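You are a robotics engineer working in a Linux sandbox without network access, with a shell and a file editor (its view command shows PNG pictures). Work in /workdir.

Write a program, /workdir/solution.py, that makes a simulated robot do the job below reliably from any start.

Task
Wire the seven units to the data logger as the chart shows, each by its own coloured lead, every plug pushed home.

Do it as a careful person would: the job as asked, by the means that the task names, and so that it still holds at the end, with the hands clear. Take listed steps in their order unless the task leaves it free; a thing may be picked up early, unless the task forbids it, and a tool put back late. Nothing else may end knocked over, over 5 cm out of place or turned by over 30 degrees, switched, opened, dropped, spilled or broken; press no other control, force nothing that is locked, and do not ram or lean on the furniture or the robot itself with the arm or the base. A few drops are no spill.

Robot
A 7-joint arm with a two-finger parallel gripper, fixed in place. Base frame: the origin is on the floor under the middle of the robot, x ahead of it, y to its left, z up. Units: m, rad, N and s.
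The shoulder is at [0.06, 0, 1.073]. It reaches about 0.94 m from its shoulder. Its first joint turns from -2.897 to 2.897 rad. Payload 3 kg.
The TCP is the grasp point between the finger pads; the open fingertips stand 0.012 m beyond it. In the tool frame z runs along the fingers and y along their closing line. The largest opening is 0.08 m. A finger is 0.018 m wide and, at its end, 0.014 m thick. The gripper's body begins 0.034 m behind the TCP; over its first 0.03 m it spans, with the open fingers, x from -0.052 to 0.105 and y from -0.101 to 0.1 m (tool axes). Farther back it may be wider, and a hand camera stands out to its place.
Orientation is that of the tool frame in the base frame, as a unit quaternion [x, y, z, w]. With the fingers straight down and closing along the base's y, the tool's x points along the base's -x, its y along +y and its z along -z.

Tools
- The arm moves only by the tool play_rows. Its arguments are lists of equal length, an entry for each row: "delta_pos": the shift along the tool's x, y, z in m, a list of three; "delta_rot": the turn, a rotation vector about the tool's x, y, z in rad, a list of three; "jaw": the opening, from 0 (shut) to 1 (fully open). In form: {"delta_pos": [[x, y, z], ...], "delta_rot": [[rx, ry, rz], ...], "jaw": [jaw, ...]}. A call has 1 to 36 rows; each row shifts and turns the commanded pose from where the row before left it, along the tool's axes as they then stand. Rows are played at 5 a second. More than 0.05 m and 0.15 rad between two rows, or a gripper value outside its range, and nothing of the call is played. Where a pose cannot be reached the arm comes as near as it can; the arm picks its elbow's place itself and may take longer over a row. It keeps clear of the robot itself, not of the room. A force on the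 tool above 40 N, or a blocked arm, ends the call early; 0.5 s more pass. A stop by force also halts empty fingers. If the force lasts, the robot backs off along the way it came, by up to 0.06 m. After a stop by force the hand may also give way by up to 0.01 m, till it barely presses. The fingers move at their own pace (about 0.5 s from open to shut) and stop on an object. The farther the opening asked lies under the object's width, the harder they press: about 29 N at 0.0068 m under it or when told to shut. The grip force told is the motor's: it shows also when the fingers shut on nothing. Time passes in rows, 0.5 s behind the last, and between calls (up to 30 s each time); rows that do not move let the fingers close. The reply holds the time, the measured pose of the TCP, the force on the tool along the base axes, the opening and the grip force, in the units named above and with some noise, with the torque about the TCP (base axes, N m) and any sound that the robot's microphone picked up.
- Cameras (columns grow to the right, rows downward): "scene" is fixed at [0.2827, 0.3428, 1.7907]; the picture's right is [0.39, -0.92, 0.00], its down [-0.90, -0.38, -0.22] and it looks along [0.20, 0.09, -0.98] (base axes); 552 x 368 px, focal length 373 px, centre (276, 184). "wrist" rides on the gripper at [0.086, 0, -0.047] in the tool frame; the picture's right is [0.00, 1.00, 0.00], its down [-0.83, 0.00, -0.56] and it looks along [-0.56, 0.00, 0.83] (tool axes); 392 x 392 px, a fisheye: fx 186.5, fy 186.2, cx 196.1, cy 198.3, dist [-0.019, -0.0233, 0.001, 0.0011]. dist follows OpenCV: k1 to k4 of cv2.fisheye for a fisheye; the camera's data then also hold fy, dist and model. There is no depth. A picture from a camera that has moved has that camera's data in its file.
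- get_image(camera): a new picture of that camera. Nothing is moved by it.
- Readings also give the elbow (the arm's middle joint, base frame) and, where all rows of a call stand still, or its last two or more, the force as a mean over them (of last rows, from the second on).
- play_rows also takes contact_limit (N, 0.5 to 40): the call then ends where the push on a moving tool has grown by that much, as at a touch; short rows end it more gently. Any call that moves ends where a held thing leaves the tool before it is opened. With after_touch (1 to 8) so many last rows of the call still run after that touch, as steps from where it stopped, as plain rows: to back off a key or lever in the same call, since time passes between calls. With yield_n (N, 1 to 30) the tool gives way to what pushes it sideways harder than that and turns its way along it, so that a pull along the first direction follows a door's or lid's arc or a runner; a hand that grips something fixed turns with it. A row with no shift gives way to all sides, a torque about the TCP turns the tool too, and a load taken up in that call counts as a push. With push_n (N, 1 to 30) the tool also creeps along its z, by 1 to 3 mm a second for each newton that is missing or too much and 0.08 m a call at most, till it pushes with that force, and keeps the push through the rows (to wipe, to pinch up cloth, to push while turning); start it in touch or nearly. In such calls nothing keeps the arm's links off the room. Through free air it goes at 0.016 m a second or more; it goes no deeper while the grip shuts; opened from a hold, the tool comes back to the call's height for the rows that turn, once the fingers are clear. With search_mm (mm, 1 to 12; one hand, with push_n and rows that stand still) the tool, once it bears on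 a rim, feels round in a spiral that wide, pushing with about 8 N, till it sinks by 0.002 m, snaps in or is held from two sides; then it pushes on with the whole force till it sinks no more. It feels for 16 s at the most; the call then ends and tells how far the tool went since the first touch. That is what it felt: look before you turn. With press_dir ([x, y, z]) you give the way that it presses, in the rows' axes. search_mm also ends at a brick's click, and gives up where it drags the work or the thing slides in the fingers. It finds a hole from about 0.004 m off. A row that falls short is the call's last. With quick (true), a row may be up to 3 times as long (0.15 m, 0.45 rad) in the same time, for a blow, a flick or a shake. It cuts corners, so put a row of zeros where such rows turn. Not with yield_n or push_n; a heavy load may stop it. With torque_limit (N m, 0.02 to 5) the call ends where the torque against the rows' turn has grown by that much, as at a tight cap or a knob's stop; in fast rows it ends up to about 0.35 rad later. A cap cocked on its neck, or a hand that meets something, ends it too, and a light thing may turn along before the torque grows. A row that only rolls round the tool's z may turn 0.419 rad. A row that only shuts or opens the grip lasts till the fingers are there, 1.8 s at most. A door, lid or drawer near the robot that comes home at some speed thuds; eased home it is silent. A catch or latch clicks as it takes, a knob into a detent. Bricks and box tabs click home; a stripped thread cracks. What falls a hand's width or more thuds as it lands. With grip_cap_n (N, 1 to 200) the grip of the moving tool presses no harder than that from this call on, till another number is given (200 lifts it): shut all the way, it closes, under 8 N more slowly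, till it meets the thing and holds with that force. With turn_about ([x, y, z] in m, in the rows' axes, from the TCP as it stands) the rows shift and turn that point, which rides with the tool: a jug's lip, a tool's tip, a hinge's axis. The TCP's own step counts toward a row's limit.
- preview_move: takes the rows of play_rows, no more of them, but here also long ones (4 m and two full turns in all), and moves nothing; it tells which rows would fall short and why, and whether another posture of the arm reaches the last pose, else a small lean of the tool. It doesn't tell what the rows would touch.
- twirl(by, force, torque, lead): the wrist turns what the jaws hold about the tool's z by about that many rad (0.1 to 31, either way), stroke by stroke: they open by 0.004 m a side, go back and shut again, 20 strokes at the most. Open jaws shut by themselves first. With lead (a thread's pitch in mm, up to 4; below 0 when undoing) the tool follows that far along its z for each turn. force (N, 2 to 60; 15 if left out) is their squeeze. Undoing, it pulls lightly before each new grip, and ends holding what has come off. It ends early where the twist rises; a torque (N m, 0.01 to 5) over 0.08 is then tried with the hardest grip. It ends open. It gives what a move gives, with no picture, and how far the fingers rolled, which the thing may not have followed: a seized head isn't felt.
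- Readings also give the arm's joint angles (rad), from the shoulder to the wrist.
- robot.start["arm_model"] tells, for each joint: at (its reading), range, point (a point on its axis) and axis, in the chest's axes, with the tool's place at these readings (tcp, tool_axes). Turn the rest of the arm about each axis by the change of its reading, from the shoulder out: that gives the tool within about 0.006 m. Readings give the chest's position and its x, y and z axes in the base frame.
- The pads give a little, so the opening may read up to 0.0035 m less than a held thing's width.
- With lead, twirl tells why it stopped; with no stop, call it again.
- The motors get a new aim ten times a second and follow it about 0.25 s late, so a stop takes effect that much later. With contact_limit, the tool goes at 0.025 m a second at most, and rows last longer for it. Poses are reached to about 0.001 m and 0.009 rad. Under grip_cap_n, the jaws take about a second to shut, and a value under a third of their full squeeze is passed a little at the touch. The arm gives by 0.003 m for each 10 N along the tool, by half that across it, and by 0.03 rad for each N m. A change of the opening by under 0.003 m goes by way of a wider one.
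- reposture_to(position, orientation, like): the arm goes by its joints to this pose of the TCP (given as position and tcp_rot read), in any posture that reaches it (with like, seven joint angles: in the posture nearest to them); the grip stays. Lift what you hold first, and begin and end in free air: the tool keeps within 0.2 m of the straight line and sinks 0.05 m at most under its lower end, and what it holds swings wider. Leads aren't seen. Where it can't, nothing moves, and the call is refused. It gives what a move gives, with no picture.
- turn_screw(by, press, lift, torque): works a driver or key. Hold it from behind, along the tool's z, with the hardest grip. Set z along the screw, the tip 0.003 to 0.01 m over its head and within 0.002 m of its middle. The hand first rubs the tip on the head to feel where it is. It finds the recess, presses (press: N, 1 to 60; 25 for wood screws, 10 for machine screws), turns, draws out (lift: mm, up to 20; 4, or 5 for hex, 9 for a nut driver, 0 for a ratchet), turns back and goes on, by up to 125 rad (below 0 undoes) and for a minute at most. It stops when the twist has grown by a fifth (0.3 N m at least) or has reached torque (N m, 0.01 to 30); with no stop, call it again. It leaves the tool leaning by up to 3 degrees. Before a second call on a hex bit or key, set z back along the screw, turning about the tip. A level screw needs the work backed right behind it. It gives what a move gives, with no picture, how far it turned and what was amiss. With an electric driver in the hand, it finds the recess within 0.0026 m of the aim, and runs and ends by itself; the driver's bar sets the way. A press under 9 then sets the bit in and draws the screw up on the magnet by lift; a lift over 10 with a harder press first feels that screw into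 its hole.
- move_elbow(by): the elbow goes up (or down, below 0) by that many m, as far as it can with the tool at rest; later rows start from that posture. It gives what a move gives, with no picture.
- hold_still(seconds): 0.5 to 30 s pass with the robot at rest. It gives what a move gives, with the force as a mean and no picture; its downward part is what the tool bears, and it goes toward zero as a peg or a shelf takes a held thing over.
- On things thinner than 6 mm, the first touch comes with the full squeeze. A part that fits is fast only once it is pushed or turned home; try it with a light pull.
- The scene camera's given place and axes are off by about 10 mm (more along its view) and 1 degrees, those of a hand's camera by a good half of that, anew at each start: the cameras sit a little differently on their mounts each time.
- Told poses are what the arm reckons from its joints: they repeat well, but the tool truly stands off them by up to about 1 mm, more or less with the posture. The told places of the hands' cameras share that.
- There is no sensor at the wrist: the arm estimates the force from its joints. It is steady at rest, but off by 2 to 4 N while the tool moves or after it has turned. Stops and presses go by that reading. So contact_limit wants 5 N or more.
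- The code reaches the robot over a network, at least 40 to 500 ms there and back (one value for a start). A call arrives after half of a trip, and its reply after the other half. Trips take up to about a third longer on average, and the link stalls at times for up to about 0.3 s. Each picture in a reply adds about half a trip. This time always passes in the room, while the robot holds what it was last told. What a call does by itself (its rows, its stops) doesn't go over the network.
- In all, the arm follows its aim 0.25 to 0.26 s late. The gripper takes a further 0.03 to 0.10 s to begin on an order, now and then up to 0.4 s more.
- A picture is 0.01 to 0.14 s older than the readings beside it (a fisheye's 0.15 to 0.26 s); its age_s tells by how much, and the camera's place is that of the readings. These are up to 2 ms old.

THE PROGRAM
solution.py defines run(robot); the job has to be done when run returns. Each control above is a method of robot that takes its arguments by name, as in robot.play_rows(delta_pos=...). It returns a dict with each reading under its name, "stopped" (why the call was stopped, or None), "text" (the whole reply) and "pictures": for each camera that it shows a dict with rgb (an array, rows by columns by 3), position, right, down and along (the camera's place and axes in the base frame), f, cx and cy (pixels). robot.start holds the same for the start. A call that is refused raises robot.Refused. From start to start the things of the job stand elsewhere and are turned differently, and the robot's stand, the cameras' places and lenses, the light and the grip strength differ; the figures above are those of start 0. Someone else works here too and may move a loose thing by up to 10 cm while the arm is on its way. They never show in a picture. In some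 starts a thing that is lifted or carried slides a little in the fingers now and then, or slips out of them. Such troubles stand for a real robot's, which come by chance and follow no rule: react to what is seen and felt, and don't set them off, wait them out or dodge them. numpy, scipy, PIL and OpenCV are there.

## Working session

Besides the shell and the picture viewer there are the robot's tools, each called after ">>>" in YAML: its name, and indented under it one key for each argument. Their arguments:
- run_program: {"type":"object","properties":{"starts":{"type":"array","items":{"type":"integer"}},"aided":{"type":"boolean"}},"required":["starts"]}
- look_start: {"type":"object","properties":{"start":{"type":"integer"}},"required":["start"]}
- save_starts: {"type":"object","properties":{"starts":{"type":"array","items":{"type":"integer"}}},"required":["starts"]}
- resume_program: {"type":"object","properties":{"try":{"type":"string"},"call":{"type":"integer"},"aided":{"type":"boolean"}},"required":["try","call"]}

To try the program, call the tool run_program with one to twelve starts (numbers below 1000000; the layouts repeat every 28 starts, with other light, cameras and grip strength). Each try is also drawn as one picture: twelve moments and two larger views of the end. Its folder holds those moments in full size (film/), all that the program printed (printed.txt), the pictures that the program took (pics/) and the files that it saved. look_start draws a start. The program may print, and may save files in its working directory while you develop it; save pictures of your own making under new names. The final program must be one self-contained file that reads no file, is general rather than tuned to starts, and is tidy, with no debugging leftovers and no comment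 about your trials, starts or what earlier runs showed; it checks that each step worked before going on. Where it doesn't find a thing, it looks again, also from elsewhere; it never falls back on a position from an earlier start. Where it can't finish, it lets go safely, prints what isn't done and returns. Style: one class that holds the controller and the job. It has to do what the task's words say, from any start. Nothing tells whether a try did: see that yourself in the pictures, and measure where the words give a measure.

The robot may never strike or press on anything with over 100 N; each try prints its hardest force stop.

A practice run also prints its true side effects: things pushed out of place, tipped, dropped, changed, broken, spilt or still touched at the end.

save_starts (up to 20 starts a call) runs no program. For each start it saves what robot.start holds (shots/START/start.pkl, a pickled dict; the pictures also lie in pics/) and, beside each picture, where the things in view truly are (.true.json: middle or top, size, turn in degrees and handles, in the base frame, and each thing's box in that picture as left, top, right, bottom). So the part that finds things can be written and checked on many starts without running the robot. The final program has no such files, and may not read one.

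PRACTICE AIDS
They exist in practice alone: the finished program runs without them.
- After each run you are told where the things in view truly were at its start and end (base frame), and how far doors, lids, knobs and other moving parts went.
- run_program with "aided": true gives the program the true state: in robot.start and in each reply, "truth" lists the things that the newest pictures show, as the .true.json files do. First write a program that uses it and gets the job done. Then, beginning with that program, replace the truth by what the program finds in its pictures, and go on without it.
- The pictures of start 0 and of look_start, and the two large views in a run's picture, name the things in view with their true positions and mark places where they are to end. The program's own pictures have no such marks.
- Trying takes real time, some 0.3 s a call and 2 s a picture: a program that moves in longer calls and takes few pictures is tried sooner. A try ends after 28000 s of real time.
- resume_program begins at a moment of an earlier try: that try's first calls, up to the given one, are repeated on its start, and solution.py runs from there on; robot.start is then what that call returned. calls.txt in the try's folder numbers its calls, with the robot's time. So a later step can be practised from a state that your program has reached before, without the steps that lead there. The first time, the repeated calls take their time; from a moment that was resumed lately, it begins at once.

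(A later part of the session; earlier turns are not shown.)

```bash
cd /workdir && cat src/h_take.py
```

```text
    # ---------------------------------------------------------------- taking a plug

    def footprint(self, plug, back, front, margin):
        """A map of the cells under a plug, from so far behind its middle to so far before it."""
        half = LEADS[plug.colour].width / 2 + margin
        corners = plug.centre + np.array([[-half, -back, 0], [half, -back, 0], [half, front, 0], [-half, front, 0]]) @ plug.axes.T
        return cv2.fillConvexPoly(np.zeros(MAP_SHAPE, np.float32), np.int32(self.cells(corners) * 16), 1, shift=4)

    def clutter(self, scene, plug, path):
        """A function that gives what stands in a rectangle over a floor, a plug and its own cable aside.

        It gives five areas in mm²: of flat, low and high cables, of loose plugs and of fixed things.
        """
        top, loose, fixed = np.zeros((3, *MAP_SHAPE), np.float32)
        fixed[round(-MAP_CORNER[1] / 0.001) - 1:] = 1
        for other in scene.plugs:
            if other.colour != plug.colour or np.linalg.norm(other.centre - plug.centre) > 0.012:
                loose += self.footprint(other, BODY / 2 + 0.003, BODY / 2 + LEADS[other.colour].tip, 0.001)
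        for socket, colour in self.filled.items():
            fixed += self.footprint(self.seated(socket, colour), BODY / 2 + 0.022, BODY / 2, 0.003)
        body = self.footprint(plug, BODY / 2 + SLEEVE, BODY / 2 + 0.006, 0.005)
        own = {"white": self.footprint(plug, -BODY / 2, BODY / 2 + 0.02, 0.002)}
        own[plug.colour] = own.get(plug.colour, 0) + body + self.stroke([plug.centre] + [place for place, _ in path], 10)
        for colour, cover in scene.cover.items():
            lead = cv2.morphologyEx(np.uint8((cover > 0.45) & (own.get(colour, 0) == 0)), cv2.MORPH_OPEN, np.ones((2, 2)))
            top = np.maximum(top, lead * np.maximum(scene.height[colour], 0.001))
            loose += cv2.morphologyEx(lead * (scene.height[colour] < 0.02), cv2.MORPH_OPEN,
                                      cv2.getStructuringElement(cv2.MORPH_ELLIPSE, (11, 11)))
        layers = np.dstack([top, 0.016 * (loose > 0), HOUSING_Z * (fixed > 0)]).astype(np.float32)

        def areas(centre, heading, across, along, floor=0.0, headroom=1.0):
            spots = centre + self.grid(np.arange(*across, 0.001), np.arange(*along, 0.001), 0.0) @ self.level(heading).T
            cable, plugs, things = (self.pick(layers, self.cells(spots), cv2.INTER_NEAREST) - floor).T
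            cable = cable * (cable < headroom)
            raised, high = np.clip((cable - 0.005) / 0.003, 0, 1), np.clip((cable - 0.016) / 0.006, 0, 1)
            return np.sum([(cable > 0) - raised, raised - high, high, plugs > 0, things > 0], (1, 2))

        return areas

    def hand_fits(self, place, heading, floor=0.0):
        """Whether the hand, with its fingers down on a floor, stays clear of the devices and their plugs."""
        sine, cosine = np.sin(heading), np.cos(heading)
        need = 0.004 + 0.1 * abs(sine) + max(0.022 * cosine, -0.11 * cosine)
        if floor < 0.008 and any(abs(socket.x - place[0] - 0.06 * np.sign(sine) * cosine) < 0.08 for socket in self.filled):
            need += 0.035 * abs(sine)
        return abs(heading) < 2.2 and -place[1] > need

    def rate_grip(self, areas, place, heading, width, skew, play, run=0.0, aside=0.0, floor=0.0):
        """What it costs to close the fingers on something over a floor.

        They may slide up to it by a run along its cable, or come in from aside and push high cables away.
        """
        gap, thin = (width + 0.022 * abs(np.tan(skew))) / 2 + play, width < 0.006
        span = -gap - FINGER, gap + FINGER
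        found = areas(place - run * self.forward(heading), heading + skew, span, (-0.01, 0.013), floor,
                      HEADROOM if aside else 1)
        cost = (2.5 if thin else 6) * skew ** 2 + 0.3 * (play < 0.004) + found @ (0, 1 / 12, 1 / 15, 1 / 3, 1 / 3)
        flat = found[0]
        if run:
            swept = areas(place, heading, span, (0.013 - run, 0.011))
            cost += 0.4 + 10 * run + swept @ (1 / 200, 1 / 25, 1 / 150, 1 / 80, 1 / 3)
            flat += swept[0]
        if aside:
            entry = areas(place, heading + skew, np.add(span, aside) + [-0.002, 0.002], (-0.017, 0.013), floor + HEADROOM - 0.005)
            cost += 0.5 + 20 * abs(aside) + entry @ (1 / 15, 1 / 15, 1 / 15, 1 / 3, 1 / 3)
        cost += flat / 8 if thin else min(flat / 20, 1)
        cost += sum(3 * (np.linalg.norm((place - spot)[:2]) < reach) for spot, reach in self.missed)
        return Grip(cost, place, heading + skew, width, 2 * gap, flat > 8 and not thin, run, aside, floor)

    def plan_grip(self, plug, areas):
        """The least hindered way to grip a plug for plugging it in, or None."""
        kind, heading, grips = LEADS[plug.colour], self.heading(plug.axes), []
        for run, aside in [(run, 0) for run in (0, 0.02, 0.035, 0.05)] + [(0, aside) for aside in ASIDE]:
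            ends = -BODY / 2 - run, BODY / 2 + kind.tip - run
            covered = areas(plug.centre, heading, (-kind.width / 2, kind.width / 2), ends, 0, HEADROOM if aside else 1)[1:3].sum()
            for skew, back, play, shift in product((0, -0.15, 0.15, -0.3, 0.3, -0.45, 0.45), (0.0025, 0, 0.006),
                                                   (0.005, 0.003), (0, -0.0015, 0.0015)):
                place = plug.centre + self.level(heading) @ [shift, -back, 0]
                entry = place - run * self.forward(heading) + aside * self.level(heading + skew)[:, 0]
                if self.hand_fits(place, heading + skew) and self.hand_fits(entry, heading + skew):
                    grip = self.rate_grip(areas, place, heading, kind.width, skew, play, run, aside)
                    extra = covered / 20 + 100 * abs(back - 0.0025) + 200 * abs(shift)
                    grips.append(grip._replace(cost=grip.cost + extra))
        return min(grips, key=lambda grip: grip.cost, default=None)

    def holds_on(self, plug, path, areas):
        """The least hindered hold at each place along a plug's cable and, where it is seen, on the plug itself."""
        kind = LEADS[plug.colour]
        places = [(place, heading, 0.0045, BODY / 2 + SLEEVE + 0.004 * (i + 1), 0.5 + 0.04 * i)
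                  for i, (place, heading) in enumerate(path)]
        if plug.match:
            places += [(plug.centre - back * plug.axes[:, 1], self.heading(plug.axes), size, back, extra)
                       for back, size, extra in ((0.003, kind.width, 0), (0.009, kind.width, 0), (0.014, kind.width, 0.3),
                                                 (0.026, 0.008, 0.5), (-0.013, kind.width, 1.5),
                                                 (-0.025, kind.mouth[0] - 0.001, 2))]
        for place, heading, size, back, extra in places:
            floor, holds = max(place[2] - 0.008, 0), []
            for skew, reverse in product(np.linspace(-0.75, 0.75, 7), (0, 1)):
                facing = (heading + np.pi * (1 + reverse)) % (2 * np.pi) - np.pi
                if self.hand_fits(place, facing + skew, floor) and place[1] > TABLE_FRONT and place[0] < TABLE_END:
                    high = areas(place, facing + skew, (-0.025, 0.025), (-0.01, 0.013), floor + HEADROOM)[:3].any()
                    for aside in [0] + ASIDE * bool(high):
                        if self.hand_fits(place + aside * self.level(facing + skew)[:, 0], facing + skew, floor):
                            grip = self.rate_grip(areas, place, facing, size, skew, 0.0035, 0, aside, floor)
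                            holds.append(Hold(grip.cost + extra + reverse, grip, back, heading))
            yield from sorted(holds, key=lambda hold: hold.cost)[:1]

    def slack_left(self, plug, hold, place):
        """How much cable there is to spare between the lead's plugged-in end and a hold brought to a place."""
        return min([0.4 - max(hold.back, 0.2 * (plug.match == 0)) - np.hypot(place[0] - twin.centre[0], place[1])
                    for twin in self.seated_ends(plug.colour)], default=1)

    def unrest(self, plug, spot):
        """What it costs to bring a plug to a spot: far off, hardly off at all, or where it was laid before."""
        away = np.linalg.norm((spot - plug.centre)[:2])
        return 12 * away + 60 * max(0.04 - away, 0) + sum(30 * max(0.06 - np.linalg.norm(spot - before), 0) for before in self.laid)

    def plan_lift(self, plug, hold, areas):
        """The cost of lifting a plug to a place with room for the fingers, and that place."""
        def cost(spot):
            place = spot - hold.back * AHEAD
            return (areas(spot, 0, (-0.033, 0.033), (-0.025, 0.03)) @ [1 / 150, 1 / 50, 1 / 60, 1 / 30, 1 / 30]
                    + areas(place, 0, (-0.022, 0.022), (-0.012, 0.012)) @ [0, 1 / 100, 1 / 100, 1 / 30, 1 / 30]
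                    + 100 * max(-self.slack_left(plug, hold, place), 0) + self.unrest(plug, spot))

        behind = areas(hold.grip.place, hold.pointing, (-0.018, 0.018), (-0.035, -0.009), hold.grip.floor)
        spots = self.grid(np.clip(plug.centre[0] + np.arange(-0.11, 0.115, 0.01), -0.5, 0.32),
                          np.arange(-0.2, -0.075, 0.01), 0.0)
        spot = min(spots.reshape(-1, 3), key=cost)
        return behind @ (0, 0.01, 0.01, 0.017, 0.017) + 0.5 * cost(spot), spot

    def plan_drag(self, plug, hold, areas):
        """The cost of dragging a plug by its cable to a place with room for the fingers, and where the hand goes."""
        start, kind, drags = hold.grip.place * [1, 1, 0], LEADS[plug.colour], []
        for far, veer in product((0.04, 0.055, 0.07, 0.09, 0.11), np.linspace(-1.2, 1.2, 9)):
            goal = start - far * self.forward(hold.pointing + veer)
            line = (plug.centre - goal) * [1, 1, 0]
            heading, pulled = np.arctan2(-line[0], line[1]), np.linalg.norm(line) - hold.back
            spot = goal + hold.back * self.forward(heading)
            fits = self.hand_fits(goal, hold.grip.heading) and goal[1] > TABLE_FRONT and goal[0] < TABLE_END
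            if fits and pulled > 0.02:
                after = self.rate_grip(areas, spot, heading, kind.width, 0, 0.005).cost + 5 * (not self.hand_fits(spot, heading))
                snagged = areas(spot, heading, (-0.01, 0.01), (-0.02, pulled - 0.014)) @ (0.01, 0.01, 0.003, 0.005, 0.005)
                swept = areas(goal, hold.pointing + veer, (-0.018, 0.018), (-0.012, far - 0.01), hold.grip.floor)
                drags.append((1 + 0.4 * min(after, 10) + snagged + swept @ (0.003, 0.012, 0.02, 0.003, 0.3) + 0.4 * veer ** 2
                              + 100 * max(-self.slack_left(plug, hold, goal), 0) + 0.5 * self.unrest(plug, spot), goal))
        return min(drags, key=lambda drag: drag[0], default=(np.inf, None))

    def plan_draw(self, plug, path, areas):
        """The least hindered way to free a plug, as a hold and a goal, or None.

        A cable that is lifted far behind its plug takes a lasting kink, so there it is only dragged.
        """
        best = None
        for hold in sorted(self.holds_on(plug, path, areas), key=lambda hold: hold.cost):
            if best is None or hold.cost + 0.3 < best[0].cost:
                cost, goal = (self.plan_lift if hold.back < LIFT_REACH else self.plan_drag)(plug, hold, areas)
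                if hold.cost + cost < (best[0].cost if best else np.inf):
                    best = hold._replace(cost=hold.cost + cost), goal
        return best

    def lower(self, place, aside, opening):
        """Lower the open fingers gently, coming in from aside; gives by how much something stopped them short."""
        self.move((place + aside + 0.055 * UP, None, FAST), jaw=opening)
        self.move((place + aside + 0.016 * UP, None, 0.012), *[(place + 0.016 * UP, None, 0.007)] * bool(aside.any()))
        if self.move((place, None, SLOW), contact_limit=6):
            return 0.0
        short = self.place[2] - place[2]
        self.move((np.r_[place[:2], self.place[2] + 0.001], None, SLOW))
        return short

    def refit(self, scene, plug, *views):
        others = [other for other in scene.plugs if np.linalg.norm(other.centre - plug.centre) > 0.012]
        return self.fit_plug(views, plug, LIFTED, others)

    def look_again(self, scene, plug, grip, tilt):
        """The plug as it is seen from close over a grip."""
        self.travel(np.r_[grip.place[:2], 0.08], self.hand(grip.heading, tilt), jaw=0.06, rest=2)
        near = self.look()
        found = self.refit(scene, plug, scene.views[0], near)
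        self.note("near", near, plug, found)
        if found.match < plug.match - 0.35 or np.linalg.norm((found.centre - plug.centre)[:2]) > 0.008:
            raise self.Failed(f"the {plug.colour} plug no longer lies where it did")
        return found

    @staticmethod
    def stoop(plug, path):
        """By how much a plug's middle is raised and its nose dips, going by the height of its cable."""
        kind, behind = LEADS[plug.colour], BODY / 2 + SLEEVE + 0.004
        rise = path[0][0][2] - kind.height / 2 if path else 0.0
        rise *= rise > 0.004
        slope = min(rise / (behind + BODY / 2), (rise + 0.0035) / (behind + BODY / 2 + kind.tip + 0.003))
        raised = max(plug.centre[2] - kind.height / 2 - 0.0015, rise - behind * slope)
        return raised, np.arcsin(np.clip((rise - raised) / behind, 0, 0.5))

    def take(self, scene, plug, path, grip, tilt):
        """Grip a plug; gives its pose in the tool's axes."""
        kind, (raised, dip) = LEADS[plug.colour], self.stoop(plug, path)
        self.missed.append((grip.place, 0.005))
        found = self.look_again(scene, plug, grip, max(tilt - dip, 0.03))
        place = np.r_[(grip.place + found.centre - plug.centre)[:2], GRIP_Z + max(raised, 0.0035 * grip.shallow)]
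        run = grip.run * self.forward(self.heading(found.axes))
        aside = grip.aside * self.level(grip.heading)[:, 0]
        if self.lower(place - run, aside, grip.opening) > (0.002 if grip.shallow else 0.0055):
            raise self.Failed(f"something lies in the way of the fingers at the {plug.colour} plug")
        if grip.run and not self.move((self.place + run, None, SLOW), contact_limit=8):
            self.move((np.r_[(place - run)[:2], self.place[2]], None, SLOW))
            raise self.Failed(f"the fingers could not slide up to the {plug.colour} plug")
        self.move(jaw=0, rest=1)
        if self.reply["width"] > kind.width + 0.001 and not grip.shallow:
            self.move(jaw=grip.opening, rest=1)
            self.move((place + 0.004 * UP, None, SLOW))
            self.move(jaw=0, rest=1)
        centre = (np.r_[found.centre[:2], kind.height / 2 + raised] - self.place) @ self.turn
        upright = self.holds(kind.width)
        on_side = self.holds(kind.height) or self.holds(np.hypot(kind.width, kind.height) - 0.0005)
        if (grip.run or grip.aside) and (upright or on_side):
            self.move((self.place + (0.003 if grip.run else 0.012) * UP - run + aside, None, 0.008))
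        if not upright:
            why = f"the fingers closed to {self.reply['width']:.4f} m on the {plug.colour} plug"
            if on_side and not kind.round:
                self.missed.pop()
                self.turn_over(plug)
            raise self.Failed(why)
        self.missed.pop()
        axes = Rotation.from_euler("xz", [-dip, grip.heading]).as_matrix()
        return Plug(plug.colour, centre * [1, 0, 1], self.turn.T @ axes, 1)

    def turn_over(self, plug):
        """Tip a plug that stands on its narrow side or on an edge on to its broad side."""
        here = self.place
        spot = np.r_[here[0], min(here[1], -0.14), CARRY_Z]
        for _ in range(2):
            self.side = -self.side
            axes = Rotation.from_rotvec(0.85 * self.side * AHEAD).as_matrix() @ self.hand()
            if self.reaches(spot, axes):
                break
        self.move((here + 0.025 * UP, None, 0.012), (spot, self.hand(), 0.02), (spot, axes, 0.02))
        self.move(jaw=0.04, rest=3)
        self.move((spot + 0.04 * UP, axes, 0.02), (spot + 0.04 * UP, self.hand(), 0.02))
        self.moved(plug, spot)

    def moved(self, plug, *places):
        """Note that a plug has left its place, and where it is to be sought now."""
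        self.lying = [plug._replace(centre=place) for place in places] + [
            other for other in self.lying if np.linalg.norm(other.centre - plug.centre) > 0.012]

    def holds(self, size):
        return abs(self.reply["width"] - (size - 0.0008)) < 0.001

    def let_go(self, opening=0.013):
        """Open a little and rise clear."""
        self.move(jaw=max(self.reply["width"] + 0.005, opening, self.jaw * 0.08), rest=2)
        away = -self.turn[:, 2] / -self.turn[2, 2]
        self.move((self.place + 0.012 * away - 0.003 * AHEAD, None, 0.013),
                  (self.place + max(0.09 - self.place[2], 0.012) * away - 0.003 * AHEAD, None, 0.025))

    def cable_offset(self, colour, grip):
        """How far a cable runs beside a grip, as seen from close by."""
        self.travel(np.r_[grip.place[:2], 0.08 + 0.7 * grip.floor], self.hand(grip.heading, 0.05), jaw=0.06, rest=2)
        view, across = self.look(), np.arange(-0.007, 0.0072, 0.0005)
        spots = grip.place + self.grid(across, np.arange(-0.003, 0.0035, 0.001), 0.0) @ self.level(grip.heading).T
        shown = self.pick(self.lead_masks(view)[colour], self.project(view, spots)).mean(0)
        if shown.max() < 0.25:
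            raise self.Failed(f"the {colour} cable no longer lies where it did")
        return self.level(grip.heading)[:, 0] * (shown @ across) / shown.sum()

    def pinch(self, scene, plug, hold):
        """Take a hold on a plug or on its cable, and come off the table with it."""
        grip = hold.grip
        self.missed.append((grip.place, 0.012))
        if hold.back < 0.027:
            shift = self.look_again(scene, plug, grip, 0.05).centre - plug.centre
        else:
            shift = self.cable_offset(plug.colour, grip)
        place = np.r_[(grip.place + shift)[:2], grip.floor + PINCH_Z + 0.004 * grip.shallow]
        aside = grip.aside * self.level(grip.heading)[:, 0]
        if self.lower(place, aside, grip.opening) > 0.004:
            raise self.Failed(f"something lies in the way of the fingers at the {plug.colour} lead")
        self.move(jaw=0, rest=1)
        if not max(0.0015, grip.width - 0.007) < self.reply["width"] < grip.width + 0.003:
            raise self.Failed(f"the fingers closed to {self.reply['width']:.4f} m on the {plug.colour} lead")
        self.missed.pop()
        self.move((self.place + aside + 0.004 * UP, None, 0.007))

    def lift(self, plug, hold, goal):
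        """Lift a plug out of the clutter and lay it down at a goal, pointing at the faces."""
        pointing = (hold.pointing + np.pi) % (2 * np.pi) - np.pi
        heading = np.clip(hold.grip.heading - pointing, -2.1, 2.1)
        trail = self.forward(pointing + heading - hold.grip.heading)
        back = self.place + 0.014 * UP - (0.03 + max(plug.centre[1] + 0.01, 0)) * (hold.back > 0) * self.forward(pointing)
        back[1] = min(back[1], self.place[1])
        down = np.r_[(goal - hold.back * trail)[:2], PINCH_Z + np.interp(hold.back, (0.035, 0.05), (0.007, 0.015))]
        while not self.hand_fits(down, heading):
            down[1] -= 0.01
        high = 0.06 + max(0.5 * abs(hold.back), 2 * hold.grip.floor)
        self.moved(plug, down + hold.back * trail)
        if not self.move((back, None, 0.012), (np.r_[back[:2], high], None, 0.02),
                         (np.r_[(down + (0.01 + hold.back / 2) * trail)[:2], high], self.hand(heading, 0.05), 0.02),
                         (down + 0.012 * UP + 0.008 * trail, None, 0.012)):
            raise self.Failed(f"the {plug.colour} lead caught on its way")
        self.move((down, None, SLOW), contact_limit=6)

    def drag(self, plug, hold, goal):
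        """Pull a plug along the table by its cable, the fingers just over what lies there."""
        line, here = (plug.centre - goal) * [1, 1, 0], self.place
        self.moved(plug, goal + hold.back * line / np.linalg.norm(line))
        if not self.move((here + 0.012 * UP, None, 0.006), (goal + (here[2] + 0.012) * UP, None, 0.008)):
            raise self.Failed(f"the {plug.colour} lead caught on its way")

    def draw_out(self, scene, plug, hold, goal):
        """Bring a plug to where the fingers have room."""
        self.note("draw", scene, plug, hold, goal)
        self.pinch(scene, plug, hold)
        (self.lift if hold.back < LIFT_REACH else self.drag)(plug, hold, goal)
        self.laid.append(self.lying[0].centre * [1, 1, 0])
        # A cable may spring up between the fingers; they open wide so as not to take it along.
        self.let_go(np.interp(hold.back, (0.035, 0.05), (0.013, 0.05)))
        self.note("freed")
```

```bash
cd /workdir && cat src/i_insert.py src/j_job.py src/zdev.py src/x2.py; cat mk.sh brief.sh
```

```text
    # ---------------------------------------------------------------- plugging in

    @staticmethod
    def seated(socket, colour):
        return Plug(colour, np.array([socket.x, -BODY / 2, SOCKET_Z]), np.eye(3), 1)

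    def seated_ends(self, colour):
        return [self.seated(socket, colour) for socket in self.chart[colour] if socket in self.filled]

    def stance(self, socket):
        """The hand's tilt, and the roll of a round plug, with which the arm reaches a socket."""
        stances = [(TILT, 0), (0.34, 0)] + [(0.34, roll) for roll in (-0.12, -0.22, -0.32) if socket.kind.round]
        for tilt, roll in stances:
            axes = Rotation.from_rotvec(roll * AHEAD).as_matrix() @ self.hand(0, tilt)
            if self.reaches([socket.x, -0.002, SOCKET_Z + 0.01], axes):
                break
        return tilt, roll

    @staticmethod
    def carrying(held, centre, roll):
        """The tool's pose that puts the held plug at a place, pointing at the faces."""
        axes = Rotation.from_rotvec(roll * AHEAD).as_matrix() @ held.axes.T
        return centre - axes @ held.centre, axes

    def carry(self, held, socket, roll):
        """Bring the held plug close before a socket."""
        here = self.place
        home, axes = self.carrying(held, self.seated(socket, held.colour).centre, roll)
        goal = home - (socket.kind.tip + 0.007) * AHEAD
        self.move((np.r_[here[:2], 0.04], None, 0.015), (np.r_[here[0], min(here[1], -0.07), CARRY_Z], None, 0.025),
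                  (np.r_[goal[0], -0.07, CARRY_Z], axes, 0.03), (np.r_[goal[:2], CARRY_Z], None, 0.02),
                  (goal, None, 0.012), rest=2)
        if self.reply["stopped"] or not self.holds(socket.kind.width):
            raise self.Failed(f"the {held.colour} plug slipped or caught on its way")

    def push(self, depth, limit):
        """Push straight ahead, up to a depth or a force."""
        self.move((np.r_[self.place[0], depth, self.place[2]], None, 0.001), contact_limit=limit)

    def regrip(self, socket, depth, tilt, roll):
        """Grip a plug that stands in a socket, its middle at this depth, anew and square."""
        turn = Rotation.from_rotvec(roll * AHEAD).as_matrix()
        place = np.array([socket.x, depth, SOCKET_Z]) + turn @ [0, -0.003, 0.009]
        self.move(jaw=socket.kind.width + 0.006, rest=2)
        self.move((place, turn @ self.hand(0, tilt), SLOW), contact_limit=8)
        self.move(jaw=0, rest=1)
        if not self.holds(socket.kind.width):
            raise self.Failed(f"the fingers found no plug in {socket.name}")

    def insert(self, held, socket, tilt, roll):
        """Put the held plug into the socket before it and push it home."""
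        self.note("in hand", self.look(), held, socket)
        home, axes = self.carrying(held, self.seated(socket, held.colour).centre, roll)
        tip, heard = socket.kind.tip, len(self.sounds)

        def snapped():
            return "snap" in self.sounds[heard:]

        self.move((home - (tip + 0.003) * AHEAD, axes, 0.004))
        self.push(home[1] + 0.003, 10)
        self.note("entry", home, snapped())
        if not snapped() and self.measured_place()[1] < home[1] - tip + 0.0035:
            self.move((home - (tip + 0.001) * AHEAD, axes, 0.004))
            self.move(rest=2, push_n=15, search_mm=4, press_dir=(AHEAD @ self.turn).tolist())
            self.aim = self.measured()
            self.note("search", home, snapped())
            astray = np.linalg.norm((self.place - home)[::2]) > 0.006
            if not snapped() and (astray or self.place[1] < home[1] - tip + 0.003):
                self.move((np.r_[self.place[0], home[1] - tip - 0.012, self.place[2]], None, SLOW))
                raise self.Failed(f"the {held.colour} plug did not find the mouth of {socket.name}")
        if not snapped():
            self.move((self.place - 0.001 * AHEAD, None, 0.002))
            self.push(home[1] + 0.008, 24)
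            self.note("press", home, snapped())
        if not snapped():
            self.move((self.place - 0.001 * AHEAD, None, 0.002))
            self.regrip(socket, min(self.place[1] - home[1], 0) - BODY / 2, tilt, roll)
            self.push(self.place[1] + 0.015, 28)
            self.note("regrip", home, snapped())
        if not snapped():
            self.move((self.place - 0.025 * AHEAD, None, 0.003))
            raise self.Failed(f"the {held.colour} plug did not go home in {socket.name}")
        self.move((self.place - 0.0005 * AHEAD, None, 0.002))
        self.let_go()
        self.filled[socket] = held.colour

    def press_home(self, socket, depth):
        """Push home a plug that stands out of its socket, its middle at this depth."""
        tilt, roll = self.stance(socket)
        turn = Rotation.from_rotvec(roll * AHEAD).as_matrix()
        above = np.array([socket.x, depth, SOCKET_Z]) + turn @ [0, -0.008, 0.032]
        self.travel(above, turn @ self.hand(0, tilt), jaw=socket.kind.width + 0.006)
        self.regrip(socket, depth, tilt, roll)
        self.push(self.place[1] - depth - BODY / 2 + 0.006, 24)
        self.note("regrip", np.array([socket.x, -0.017, 0.049]), "snap" in self.sounds)
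        self.move((self.place - 0.0005 * AHEAD, None, 0.002))
        self.let_go()

    def put_down(self):
        """Lay down whatever the fingers hold, back from the faces, and rise clear."""
        if self.jaw == 0 and self.reply["width"] > 0.002 and self.place[2] > 0.028:
            here = self.place
            things = [plug.centre for plug in self.lying] + [[socket.x, -0.1, 0] for socket in self.filled]
            spots = self.grid(np.clip(here[0] + np.arange(-0.06, 0.065, 0.01), -0.5, 0.32), min(here[1], -0.11), 0.0)
            spot = max(spots, key=lambda spot: min([np.linalg.norm(spot - thing) for thing in things] + [0.06])
                       - 0.2 * abs(spot[0] - here[0]))
            self.move((np.r_[here[:2], CARRY_Z], None, 0.015), (spot + CARRY_Z * UP, self.hand(), 0.02),
                      (spot + 0.035 * UP, None, 0.012))
            self.move((spot + (GRIP_Z + 0.004) * UP, None, SLOW), contact_limit=6)
        self.let_go()

    # ---------------------------------------------------------------- the job

    def open_ends(self, colour):
        return sorted((socket for socket in self.chart[colour] if socket not in self.filled), key=lambda end: end.x)

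    def course(self, colour):
        """Points along the V in which a lead will come to lie."""
        left, right = sorted(socket.x for socket in self.chart[colour])
        depth = 0.045 + np.sqrt(0.22 ** 2 - min(right - left, 0.4) ** 2 / 4)
        corners = np.array([[left, 0], [left, -0.048], [(left + right) / 2, -depth], [right, -0.048], [right, 0]])
        return np.vstack([np.linspace(a, b, 30) for a, b in zip(corners, corners[1:])])

    def plan_order(self, scene):
        """The order of the leads in which each is least hindered by those before it and those after it."""
        harm = dict.fromkeys(permutations(LEADS, 2), 0.0)
        for plug in scene.plugs:
            beside = self.footprint(plug, 0.014, 0.02, 0.018)
            cable = self.stroke([plug.centre] + [place for place, _ in self.trace(scene, plug)], 1)
            for other, cover in scene.cover.items():
                if other != plug.colour:
                    harm[plug.colour, other] += min((cover * beside).sum() / 300, 0.6) + (cover * cable).sum() / 10
                    gap = np.linalg.norm(self.course(other) - plug.centre[:2], axis=1).min()
                    harm[other, plug.colour] += np.interp(gap, (0.015, 0.035, 0.07), (1, 0.3, 0))
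        order = min(permutations(LEADS), key=lambda order: sum(harm[pair] for pair in combinations(order, 2)))
        self.note("order", order, {pair: harm[pair] for pair in combinations(order, 2) if harm[pair] > 0.2})
        return order

    def socket_for(self, plug, twins):
        """The open socket that suits a plug best, and what it costs to cross its twin or to shut that in."""
        def bother(socket):
            other = [end for end in self.chart[plug.colour] if end != socket][0]
            return sum(3 * ((twin.centre[0] - plug.centre[0]) * (other.x - socket.x) < 0)
                       + 6 * (abs(twin.centre[0] - socket.x) < 0.04 and twin.centre[1] > -0.075) for twin in twins)

        socket = min(self.open_ends(plug.colour), key=lambda socket: bother(socket) - abs(socket.x - plug.centre[0]))
        return socket, bother(socket)

    def choices(self, scene, plug, path, twins=()):
        """The ways to go on with a free plug, each with its cost: to plug it in, or to draw it out first."""
        socket, bother = self.socket_for(plug, twins)
        areas = self.clutter(scene, plug, path)
        grip = self.plan_grip(plug, areas) if plug.match else None
        draw = self.plan_draw(plug, path, areas) if not grip or grip.cost + bother + len(self.missed) > 2.5 else None
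        self.note("plan", scene, plug, grip, draw and draw[0], socket)
        merit = 10 * abs(socket.x - plug.centre[0]) * (not bother) - 10 * max(0.8 - plug.match, 0)
        if grip:
            yield grip.cost + bother + len(self.missed) - merit, partial(self.plug_in, scene, plug, path, grip, socket)
        if draw:
            yield draw[0].cost + 2 + 1.5 * len(self.laid) - merit, partial(self.draw_out, scene, plug, *draw)

    def plug_in(self, scene, plug, path, grip, socket):
        tilt, roll = self.stance(socket)
        held = self.take(scene, plug, path, grip, tilt)
        self.moved(plug)
        self.carry(held, socket, roll)
        self.insert(held, socket, tilt, roll)
        self.laid, self.missed = [], []

    def advance(self, colour):
        """One attempt to put a free plug of the lead into one of its open sockets, or to free a plug for that."""
        view, choices = self.seek(colour), []
        if view:
            scene = self.survey(view)
            plugs = [self.refit(scene, plug, *scene.views) for plug in scene.plugs if plug.colour == colour]
            self.note("refit", scene, *plugs)
            for plug in plugs:
                path, twins = self.own_cable(scene, plug), [twin for twin in plugs if twin is not plug]
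                if plug.match > 0.45 and plug.centre[2] < 0.017:
                    choices += self.choices(scene, plug, path, twins)
                elif plug.match > 0.3 and len(path) > 10:
                    choices += self.choices(scene, plug._replace(match=0), path)
        if not choices:
            scene = self.survey_table()
            for plug, path in self.loose_ends(scene, colour):
                choices += self.choices(scene, plug, path)
        if not choices:
            raise self.Failed(f"no hold was found on the {colour} lead")
        min(choices, key=lambda choice: choice[0])[1]()

    def sight_plugs(self):
        """Each socket that is to hold a plug, with that plug as it is seen."""
        seen = {}
        for x in SEAT_STATIONS:
            near = [socket for socket in self.filled if min(SEAT_STATIONS, key=lambda at: abs(at - socket.x)) == x]
            view = self.hover([x, -0.06, 0.18], 0.1) if near else None
            for socket in near:
                home = self.seated(socket, self.filled[socket])
                face = self.grid(socket.x + np.linspace(-0.04, 0.04, 5), 0.0, [0, SOCKET_Z, HOUSING_Z])
                view.ignored = self.shape(view, [face]) * (1 - self.outline(view, [home]))
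                seen[socket] = self.fit_plug([view], home, [0.0005, 0.004, 0.001, 0.02, 0, 0])
                self.note("seat", view, socket, seen[socket])
        return seen

    def inspect(self):
        """Look at the plugs in their sockets: push home those that stand out, strike off those that are gone."""
        self.sounds = []
        for socket, plug in self.sight_plugs().items():
            try:
                if plug.match < 0.3:
                    raise self.Failed(f"the {plug.colour} plug has come out of {socket.name}")
                if plug.centre[1] < -BODY / 2 - 0.0024:
                    self.press_home(socket, plug.centre[1])
            except self.Failed as why:
                print(why)
                self.put_down()
                del self.filled[socket]
                self.lying.append(plug._replace(centre=plug.centre - 0.06 * AHEAD))

    def wire(self, order):
        """Plug in lead after lead; one that keeps failing waits until the others have had their turn."""
        tries, last, inspected = Counter(), None, False
        while True:
            waiting = [colour for colour in order if self.open_ends(colour) and tries[colour] < TRIES]
            if inspected and not waiting:
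                return
            inspected = not waiting or "pop" in self.sounds
            if inspected:
                self.inspect()
                continue
            colour = min(waiting, key=lambda colour: tries[colour] // 8)
            if colour != last:
                self.laid, self.missed, last = [], [], colour
            tries[colour] += 1
            try:
                self.advance(colour)
            except self.Failed as why:
                print(why)
                self.put_down()

    def work(self):
        try:
            self.find_devices()
            self.read_chart()
            scene = self.survey_table()
            self.feel_table(scene)
            self.note("found")
            self.wire(self.plan_order(scene))
        except (self.Failed, self.robot.Refused) as why:
            print(why)
            self.put_down()
        self.move((np.r_[self.place[:2], max(self.place[2], 0.2)], None, FAST), jaw=0.08, rest=1)
        if not self.chart:
            print("Not done: no unit is wired.")
        for colour in self.chart:
            for socket in self.open_ends(colour):
                print(f"Not done: the {colour} lead is not plugged into {socket.name}.")


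import pickle, time, traceback, copy
np.set_printoptions(suppress=True, linewidth=200)
mm=lambda p: (np.asarray(p)*1000).round(1).tolist()
class Rec:
    def __init__(s, robot):
        s.r = robot; s.start = robot.start; s.Refused = robot.Refused; s.log = [('start', {}, robot.start)]; s.notes=[]
    def __getattr__(s, name):
        def call(**kw):
            r = getattr(s.r, name)(**kw); s.log.append((name, kw, r))
            if r.get('stopped') and name == 'play_rows' and 'contact_limit' not in kw: print(f'   [{len(s.log)-1}] t={r["time_s"]} stop:', r['stopped'][:80], r['wrist_force'])
            if name=='play_rows' and ('heard: pop' in r['text'] or 'thud' in r['text']): print(f'   [{len(s.log)-1}] HEARD',[l for l in r['text'].splitlines() if l.startswith('heard')])
            return r
        return call
    def save(s): pickle.dump(s.log, open('log.pkl', 'wb')); pickle.dump(s.notes, open('notes.pkl', 'wb'))
class Dev(Wiring):
    def look(s,camera='wrist'):
        v=super().look(camera); v.n=len(s.robot.log)-1; v.pose=(s.place,s.turn); return v
    def true(s,colour):
        out=[]
        for t in s.reply.get('truth',[]):
            if t['name']==colour+' plug':
                y=np.radians(t['yaw']+90);h=np.array([np.cos(y),np.sin(y),0])@s.axes
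                out.append((mm((np.array(t['centre'])-s.origin)@s.axes),round(np.degrees(np.arctan2(-h[0],h[1]))),t.get('tilt')))
        return out
    def note(s,what,*a):
        n=len(s.robot.log)-1; F=(np.array(s.reply['wrist_force'])@s.axes).round(1).tolist(); t=f'[{n}] t={s.reply["time_s"]:.0f}'
        plain=lambda x: (x.n if hasattr(x,'n') else [v.n for v in x.views]) if isinstance(x,SimpleNamespace) else tuple(plain(y) for y in x) if isinstance(x,tuple) else x
        s.robot.notes.append((what,n,[plain(x) for x in a],(s.place,s.turn),[(k.name,c) for k,c in s.filled.items()]))
        G=lambda g,p: None if g is None else f"c{g.cost:.1f} h{np.degrees(g.heading):.0f} d{np.linalg.norm((g.place-p.centre)[:2])*1000:.0f}"+' sh'*bool(g.shallow)+f' RUN{g.run*1000:.0f}'*bool(g.run)+f' AS{g.aside*1000:.0f}'*bool(g.aside)+f' fl{g.floor*1000:.0f}'*bool(g.floor>0.001)
        H=lambda h,p: None if h is None else f'{h.cost:.1f} b{h.back*1000:.0f} ('+G(h.grip,p)+')'
        if what=='touch': print('     touch',mm(a[0]),mm(a[1]),F,s.origin[2].round(4),s.reply['position'][2])
        if what=='found':
            pickle.dump((s.origin,s.axes,s.mount),open('cal.pkl','wb')); print('frame',s.origin.round(4),'mount',mm(s.mount))
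        if what=='order': print('order',a[0],{k:round(float(v),1) for k,v in a[1].items()})
        if what=='plan':
            v,p,g,h,k=a; print(t,f'{p.colour}->{k.name} at',mm(p.centre[:2]),round(np.degrees(s.heading(p.axes))),'m%.2f'%p.match,'grip',G(g,p),'hold',H(h,p))
        if what=='refit':
            for q in a[1:]:
                if q.match<0.6 or q.centre[2]>0.011: print('   REFIT',q.colour,mm(q.centre),'m%.2f'%q.match)
        if what=='draw':
            v,p,h,goal=a; print('   DRAW',t,p.colour,mm(p.centre[:2]),H(h,p),'to',mm(goal[:2]))
        if what=='near':
            v,p,q=a; print('     near',mm((q.centre-p.centre)@p.axes),'pitch %.0f'%np.degrees(np.arcsin(q.axes[2,1])),'m%.2f'%q.match)
        if what=='freed':
            up=[x for c in LEADS if s.open_ends(c) for x in s.true(c) if x[0][2]>15 and x[0][1]<-20]
            if up: print('   HOOKED?',t,up)
        if what=='in hand':
            v,h,k=a; c=s.place+s.turn@h.centre
            print('     hand',k.name,'tilt %.0f'%np.degrees(np.arcsin(s.turn[1,2])),'w',s.reply['width'],[(np.round(np.array(x[0])-c*1000,1).tolist(),x[2]) for x in s.true(h.colour) if np.linalg.norm(np.array(x[0])-c*1000)<20])
        if what in('entry','search','press','regrip'):
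            print('    ',what,mm(s.measured_place()-a[0]),'snap' if a[1] else '',F)
        if what=='seat':
            v,k,q=a; print('     seat',k.name,mm(q.centre-[k.x,-BODY/2,SOCKET_Z]),'m%.2f'%q.match)
def run(robot):
    import contextlib, sys
    rec=Rec(robot); w=Dev(rec)
    with open('dev.txt','w',buffering=1) as f, contextlib.redirect_stdout(f):
        try: w.work()
        except Exception: traceback.print_exc(file=sys.stdout)
        finally: rec.save()
    L=open('dev.txt').read().splitlines()
    print('FILLED',len(w.filled),'draws',sum('DRAW' in l for l in L),'pops',sum('HEARD' in l for l in L),'notes',sum(l[:1] not in ' [' for l in L)-2,'Traceback'*any('Traceback' in l for l in L))
#!/bin/bash
cd /workdir; cat src/[a-w]_*.py src/zdev.py src/$1.py > solution.py; python3 -m py_compile solution.py
#!/bin/bash
# brief.sh RUN : only the unusual lines
f=runs/$1/dev.txt; [ -f $f ] || f=runs/$1/printed.txt
grep -v "^     seat \|^     near\|^     entry\|^     hand\|press .*snap\|grip c0\.[0-9]\|it sank and bears" $f | cut -c1-170 | awk '{k=$0; if (k!=p) print; p=k}'
```

>>> run_program:
  starts: [40,41,15]
  aided: true

```text
start 40: the program ran to its end; ended at 1334 s after 1011 calls; force stops 0; side effects: none; picture: runs/018_start40/film.png
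truly, at the start (base frame, m): red lead middle [0.41, 0.437, 0.743]; red plug middle [0.455, 0.568, 0.746], turned -29.0 degrees; red plug middle [0.497, 0.544, 0.746], turned -29.0 degrees; green lead middle [0.357, 0.507, 0.743]; green plug middle [0.353, 0.642, 0.746], turned -8.0 degrees; green plug middle [0.401, 0.635, 0.746], turned -8.0 degrees; yellow lead middle [0.512, 0.281, 0.743]; yellow plug middle [0.586, 0.397, 0.746], turned -43.0 degrees; yellow plug middle [0.621, 0.364, 0.746], turned -43.0 degrees; blue lead middle [0.478, 0.368, 0.743]; blue plug middle [0.521, 0.498, 0.747], turned -28.0 degrees; blue plug middle [0.563, 0.476, 0.747], turned -28.0 degrees; white lead middle [0.579, 0.172, 0.743]; white plug middle [0.715, 0.166, 0.746], turned -79.0 degrees; white plug middle [0.707, 0.213, 0.746], turned -78.0 degrees; purple lead middle [0.583, 0.226, 0.744]
truly, at the end (base frame, m): red lead middle [0.44, 0.505, 0.762]; red plug middle [0.391, 0.695, 0.78], turned -44.0 degrees; red plug middle [0.629, 0.457, 0.78], turned -45.0 degrees; green lead middle [0.437, 0.477, 0.756]; green plug middle [0.442, 0.64, 0.78], turned -44.0 degrees; green plug middle [0.6, 0.482, 0.78], turned -45.0 degrees; yellow lead middle [0.507, 0.414, 0.759]; yellow plug middle [0.497, 0.589, 0.78], turned -45.0 degrees; yellow plug middle [0.683, 0.403, 0.78], turned -45.0 degrees; blue lead middle [0.47, 0.409, 0.755]; blue plug middle [0.341, 0.526, 0.748], turned -12.0 degrees; blue plug middle [0.655, 0.43, 0.78], turned -45.0 degrees; white lead middle [0.677, 0.222, 0.759]; white plug middle [0.814, 0.269, 0.78], turned -45.0 degrees; white plug middle [0.735, 0.348, 0.78], turned -45.0 degrees; purple lead middle [0.703, 0.21, 0.759]
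FILLED 13 draws 3 pops 0 notes 22

start 41: the program ran to its end; ended at 703 s after 485 calls; force stops 0; side effects: none; picture: runs/018_start41/film.png
truly, at the start (base frame, m): red lead middle [0.282, 0.242, 0.742]; red plug middle [0.337, 0.369, 0.746], turned -33.0 degrees; red plug middle [0.377, 0.342, 0.746], turned -33.0 degrees; green lead middle [0.226, 0.473, 0.743]; green plug middle [0.335, 0.552, 0.746], turned -64.0 degrees; green plug middle [0.356, 0.508, 0.746], turned -64.0 degrees; yellow lead middle [0.522, 0.155, 0.744]; yellow plug middle [0.526, 0.294, 0.746], turned -10.0 degrees; yellow plug middle [0.573, 0.28, 0.746], turned -13.0 degrees; blue lead middle [0.418, 0.277, 0.743]; blue plug middle [0.484, 0.397, 0.747], turned -39.0 degrees; blue plug middle [0.521, 0.367, 0.747], turned -39.0 degrees; white lead middle [0.566, 0.048, 0.746]; white plug middle [0.702, 0.06, 0.746], turned -73.0 degrees; white plug middle [0.686, 0.106, 0.746], turned -72.0 degrees; purple lead middle [0.601, 0.051, 0.744]
truly, at the end (base frame, m): red lead middle [0.405, 0.398, 0.766]; red plug middle [0.356, 0.589, 0.78], turned -45.0 degrees; red plug middle [0.593, 0.351, 0.78], turned -46.0 degrees; green lead middle [0.397, 0.38, 0.76]; green plug middle [0.407, 0.534, 0.78], turned -45.0 degrees; green plug middle [0.565, 0.376, 0.78], turned -44.0 degrees; yellow lead middle [0.483, 0.3, 0.759]; yellow plug middle [0.462, 0.483, 0.78], turned -45.0 degrees; yellow plug middle [0.647, 0.297, 0.78], turned -45.0 degrees; blue lead middle [0.477, 0.286, 0.756]; blue plug middle [0.514, 0.43, 0.78], turned -45.0 degrees; blue plug middle [0.62, 0.324, 0.78], turned -45.0 degrees; white lead middle [0.636, 0.185, 0.766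]; white plug middle [0.699, 0.242, 0.78], turned -45.0 degrees; white plug middle [0.778, 0.163, 0.78], turned -46.0 degrees; purple lead middle [0.667, 0.105, 0.758]
FILLED 14 draws 3 pops 0 notes 0

start 15: the program ran to its end; ended at 709 s after 566 calls; force stops 0; side effects: none; picture: runs/018_start15/film.png
truly, at the start (base frame, m): red lead middle [0.326, 0.327, 0.743]; red plug middle [0.42, 0.428, 0.746], turned -53.0 degrees; red plug middle [0.449, 0.389, 0.746], turned -53.0 degrees; green lead middle [0.229, 0.468, 0.743]; green plug middle [0.307, 0.578, 0.746], turned -46.0 degrees; green plug middle [0.341, 0.543, 0.746], turned -46.0 degrees; yellow lead middle [0.505, 0.243, 0.743]; yellow plug middle [0.596, 0.346, 0.746], turned -52.0 degrees; yellow plug middle [0.626, 0.308, 0.746], turned -52.0 degrees; blue lead middle [0.445, 0.332, 0.743]; blue plug middle [0.526, 0.443, 0.747], turned -46.0 degrees; blue plug middle [0.559, 0.408, 0.747], turned -46.0 degrees; white lead middle [0.736, 0.026, 0.743]; white plug middle [0.786, 0.15, 0.746], turned -15.0 degrees; white plug middle [0.74, 0.161, 0.747], turned -5.0 degrees; purple lead middle [0.531, 0.156, 0.743]
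truly, at the end (base frame, m): red lead middle [0.44, 0.435, 0.761]; red plug middle [0.391, 0.624, 0.78], turned -45.0 degrees; red plug middle [0.629, 0.386, 0.78], turned -45.0 degrees; green lead middle [0.437, 0.404, 0.761]; green plug middle [0.442, 0.569, 0.78], turned -45.0 degrees; green plug middle [0.6, 0.411, 0.78], turned -45.0 degrees; yellow lead middle [0.509, 0.343, 0.76]; yellow plug middle [0.497, 0.518, 0.78], turned -45.0 degrees; yellow plug middle [0.683, 0.333, 0.78], turned -45.0 degrees; blue lead middle [0.513, 0.319, 0.757]; blue plug middle [0.55, 0.465, 0.78], turned -45.0 degrees; blue plug middle [0.656, 0.359, 0.78], turned -45.0 degrees; white lead middle [0.681, 0.161, 0.757]; white plug middle [0.735, 0.277, 0.78], turned -45.0 degrees; white plug middle [0.813, 0.198, 0.781], turned -45.0 degrees; purple lead middle [0.709, 0.135, 0.761]
FILLED 14 draws 2 pops 1 notes 3
```

```bash
cd /workdir; for r in 40 41 15; do echo == $r; grep -E "touch|frame" runs/018_start$r/dev.txt; ./brief.sh 018_start$r; done
```

```text
== 40
     touch [124.0, -68.0, 0.0] -0.7 [-1.3, -1.1, 0.8] 0.7406 0.7519
frame [0.6901 0.4109 0.7399] mount [2.5, -5.7, -0.9, -5.7, -3.2, -3.8]
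     touch [124.0, -68.0, 0.0] -0.7 [-1.3, -1.1, 0.8] 0.7406 0.7519
frame [0.6901 0.4109 0.7399] mount [2.5, -5.7, -0.9, -5.7, -3.2, -3.8]
order ('green', 'purple', 'white', 'orange', 'red', 'yellow', 'blue') {('green', 'blue'): 1.0, ('purple', 'white'): 1.9, ('purple', 'orange'): 0.3, ('red', 'yellow'): 0.3
[62] t=85 green->port 1 at [-363.3, -46.6] 35 m0.95 grip c1.2 h9 d2 hold None
[163] t=230 white->SONAR at [189.4, -156.6] -34 m0.99 grip c10.1 h-25 d2 hold 4.0 b96 (c0.3 h-37 d96)
[188] t=266 white->SONAR at [189.9, -156.9] -30 m0.98 grip c9.4 h-30 d2 hold 3.0 b104 (c0.3 h-56 d103)
   DRAW [188] t=266 white [189.9, -156.9] 3.0 b104 (c0.3 h-56 d103) to [55.8, -236.4]
[392] t=545 blue->port 3 at [-160.5, -14.6] -38 m0.89 grip None hold 14.4 b68 (c6.8 h-18 d66)
[392] t=545 blue->port 3 at [-188.7, -29.4] -16 m0.64 grip c7.5 h1 d6 sh RUN50 hold 5.1 b26 (c3.2 h-2 d26 AS-20)
   DRAW [392] t=545 blue [-188.7, -29.4] 5.1 b26 (c3.2 h-2 d26 AS-20) to [-298.7, -200.0]
the fingers closed to 0.0191 m on the blue plug
the fingers closed to 0.0197 m on the blue plug
the fingers closed to 0.0196 m on the blue plug
the fingers closed to 0.0195 m on the blue plug
the fingers closed to 0.0194 m on the blue plug
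the fingers closed to 0.0133 m on the blue plug
the fingers closed to 0.0132 m on the blue plug
the fingers closed to 0.0133 m on the blue plug
the fingers closed to 0.0134 m on the blue plug
the fingers closed to 0.0133 m on the blue plug
[934] t=1236 blue->CAMERA at [-160.0, -292.6] 162 m0.00 grip None hold 2.1 b28 (c0.3 h119 d29)
   DRAW [934] t=1236 blue [-160.0, -292.6] 2.1 b28 (c0.3 h119 d29) to [-180.0, -80.0]
   HOOKED? [945] t=1260 [([-290.8, -142.0, 18.1], 142, 60)]
[957] t=1269 blue->CAMERA at [-302.7, -150.1] 44 m0.87 grip c13.1 h52 d3 hold 9.6 b48 (c8.3 h9 d47 fl5)
the fingers closed to 0.0131 m on the blue plug
[980] t=1300 blue->CAMERA at [-306.1, -154.7] 10 m0.86 grip c1.5 h2 d6 sh hold None
the fingers closed to 0.0131 m on the blue plug
Not done: the blue lead is not plugged into CAMERA.
== 41
     touch [4.0, -72.0, 0.0] -1.9 [-0.0, -1.0, -0.8] 0.7422 0.7523
frame [0.6538 0.3064 0.7404] mount [3.7, -1.3, 3.4, 1.8, 0.8, 2.7]
     touch [4.0, -72.0, 0.0] -1.9 [-0.0, -1.0, -0.8] 0.7422 0.7523
frame [0.6538 0.3064 0.7404] mount [3.7, -1.3, 3.4, 1.8, 0.8, 2.7]
order ('yellow', 'blue', 'green', 'white', 'red', 'purple', 'orange') {('yellow', 'red'): 0.2, ('green', 'red'): 1.5, ('white', 'purple'): 1.8}
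[87] t=124 yellow->port 4 at [-65.2, -19.0] 46 m0.95 grip None hold 2.0 b48 (c0.9 h12 d48)
   DRAW [87] t=124 yellow [-65.2, -19.0] 2.0 b48 (c0.9 h12 d48) to [-65.2, -80.0]
     search [0.8, 0.4, -0.3] snap [0.4, -0.9, -0.6]
[207] t=298 green->FORCE at [-395.8, -49.1] 37 m0.94 grip c1.5 h11 d3 hold None
[232] t=334 white->SONAR at [155.6, -166.2] -74 m0.97 grip c20.5 h-65 d6 sh RUN20 hold 4.2 b144 (c0.3 h-77 d144 fl5)
[232] t=334 white->port 6 at [149.8, -143.6] -69 m0.91 grip c25.1 h-69 d6 sh RUN35 hold 4.7 b140 (c0.6 h-97 d138)
   DRAW [232] t=334 white [155.6, -166.2] 4.2 b144 (c0.3 h-77 d144 fl5) to [-44.7, -266.8]
[251] t=365 white->port 6 at [84.1, -206.1] -54 m0.95 grip c1.0 h-54 d3 sh hold None
[304] t=446 red->BEACON at [-268.6, -183.2] 13 m0.92 grip c12.1 h13 d6 RUN50 hold 1.5 b48 (c0.5 h-1 d48)
[354] t=523 purple->TRACKER at [100.0, -88.9] -3 m0.84 grip c8.4 h-3 d2 sh RUN50 hold 1.2 b32 (c0.3 h-3 d32)
[379] t=558 purple->TRACKER at [101.0, -87.2] 1 m0.81 grip c3.8 h1 d3 RUN50 hold 1.1 b28 (c0.3 h1 d28)
   DRAW [379] t=558 purple [101.0, -87.2] 1.1 b28 (c0.3 h1 d28) to [121.0, -130.0]
[453] t=659 orange->12 V at [366.1, -56.0] -37 m0.90 grip c1.2 h-11 d3 hold None
== 15
     touch [56.0, -64.0, 0.0] -0.9 [1.1, -0.6, -0.4] 0.7411 0.7522
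frame [0.691  0.3409 0.7402] mount [-0.7, -7.8, -1.4, -1.8, 1.0, -0.6]
     touch [56.0, -64.0, 0.0] -0.9 [1.1, -0.6, -0.4] 0.7411 0.7522
frame [0.691  0.3409 0.7402] mount [-0.7, -7.8, -1.4, -1.8, 1.0, -0.6]
order ('orange', 'purple', 'yellow', 'blue', 'red', 'green', 'white') {('orange', 'white'): 1.3, ('purple', 'white'): 0.3, ('yellow', 'red'): 1.2, ('red', 'green'): 0.6}
[269] t=347 red->port 2 at [-206.9, -140.1] -7 m0.86 grip c7.5 h-7 d6 RUN35 hold 1.1 b28 (c0.3 h-12 d28)
[294] t=382 red->port 2 at [-207.6, -134.9] -48 m0.86 grip c8.8 h-48 d3 sh RUN35 hold 1.1 b28 (c0.3 h-48 d28)
   DRAW [294] t=382 red [-207.6, -134.9] 1.1 b28 (c0.3 h-48 d28) to [-247.6, -160.0]
[341] t=446 green->port 1 at [-391.0, -104.6] -1 m0.95 grip c1.0 h-1 d3 RUN20 hold None
[368] t=484 green->FORCE at [-433.6, -101.6] 59 m0.95 grip c1.2 h33 d2 hold None
[424] t=552 white->SONAR at [110.5, -75.0] 2 m0.83 grip c4.6 h2 d1 sh AS40 hold 2.7 b28 (c1.5 h2 d28 AS-20 fl1)
the fingers closed to 0.0000 m on the white plug
[445] t=573 white->SONAR at [81.0, -46.0] 5 m0.87 grip c86.8 h5 d6 RUN20 hold 5.7 b28 (c3.7 h-4 d28)
   DRAW [445] t=573 white [81.0, -46.0] 5.7 b28 (c3.7 h-4 d28) to [161.0, -80.0]
   [453] HEARD ['heard: pop']
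the white plug has come out of port 6
[483] t=611 white->port 6 at [148.5, -44.1] 12 m0.96 grip c8.4 h3 d6 hold 6.1 b60 (c0.5 h-5 d60 fl3)
something lies in the way of the fingers at the white plug
[501] t=628 white->port 6 at [148.6, -45.1] 11 m0.97 grip c6.3 h11 d6 hold 4.8 b14 (c2.0 h11 d14 sh fl3)
[533] t=666 white->SONAR at [169.1, -62.1] -37 m0.96 grip c1.2 h-12 d3 hold None
     search [0.1, -0.7, -0.0] snap [-0.1, -0.7, 1.6]
```

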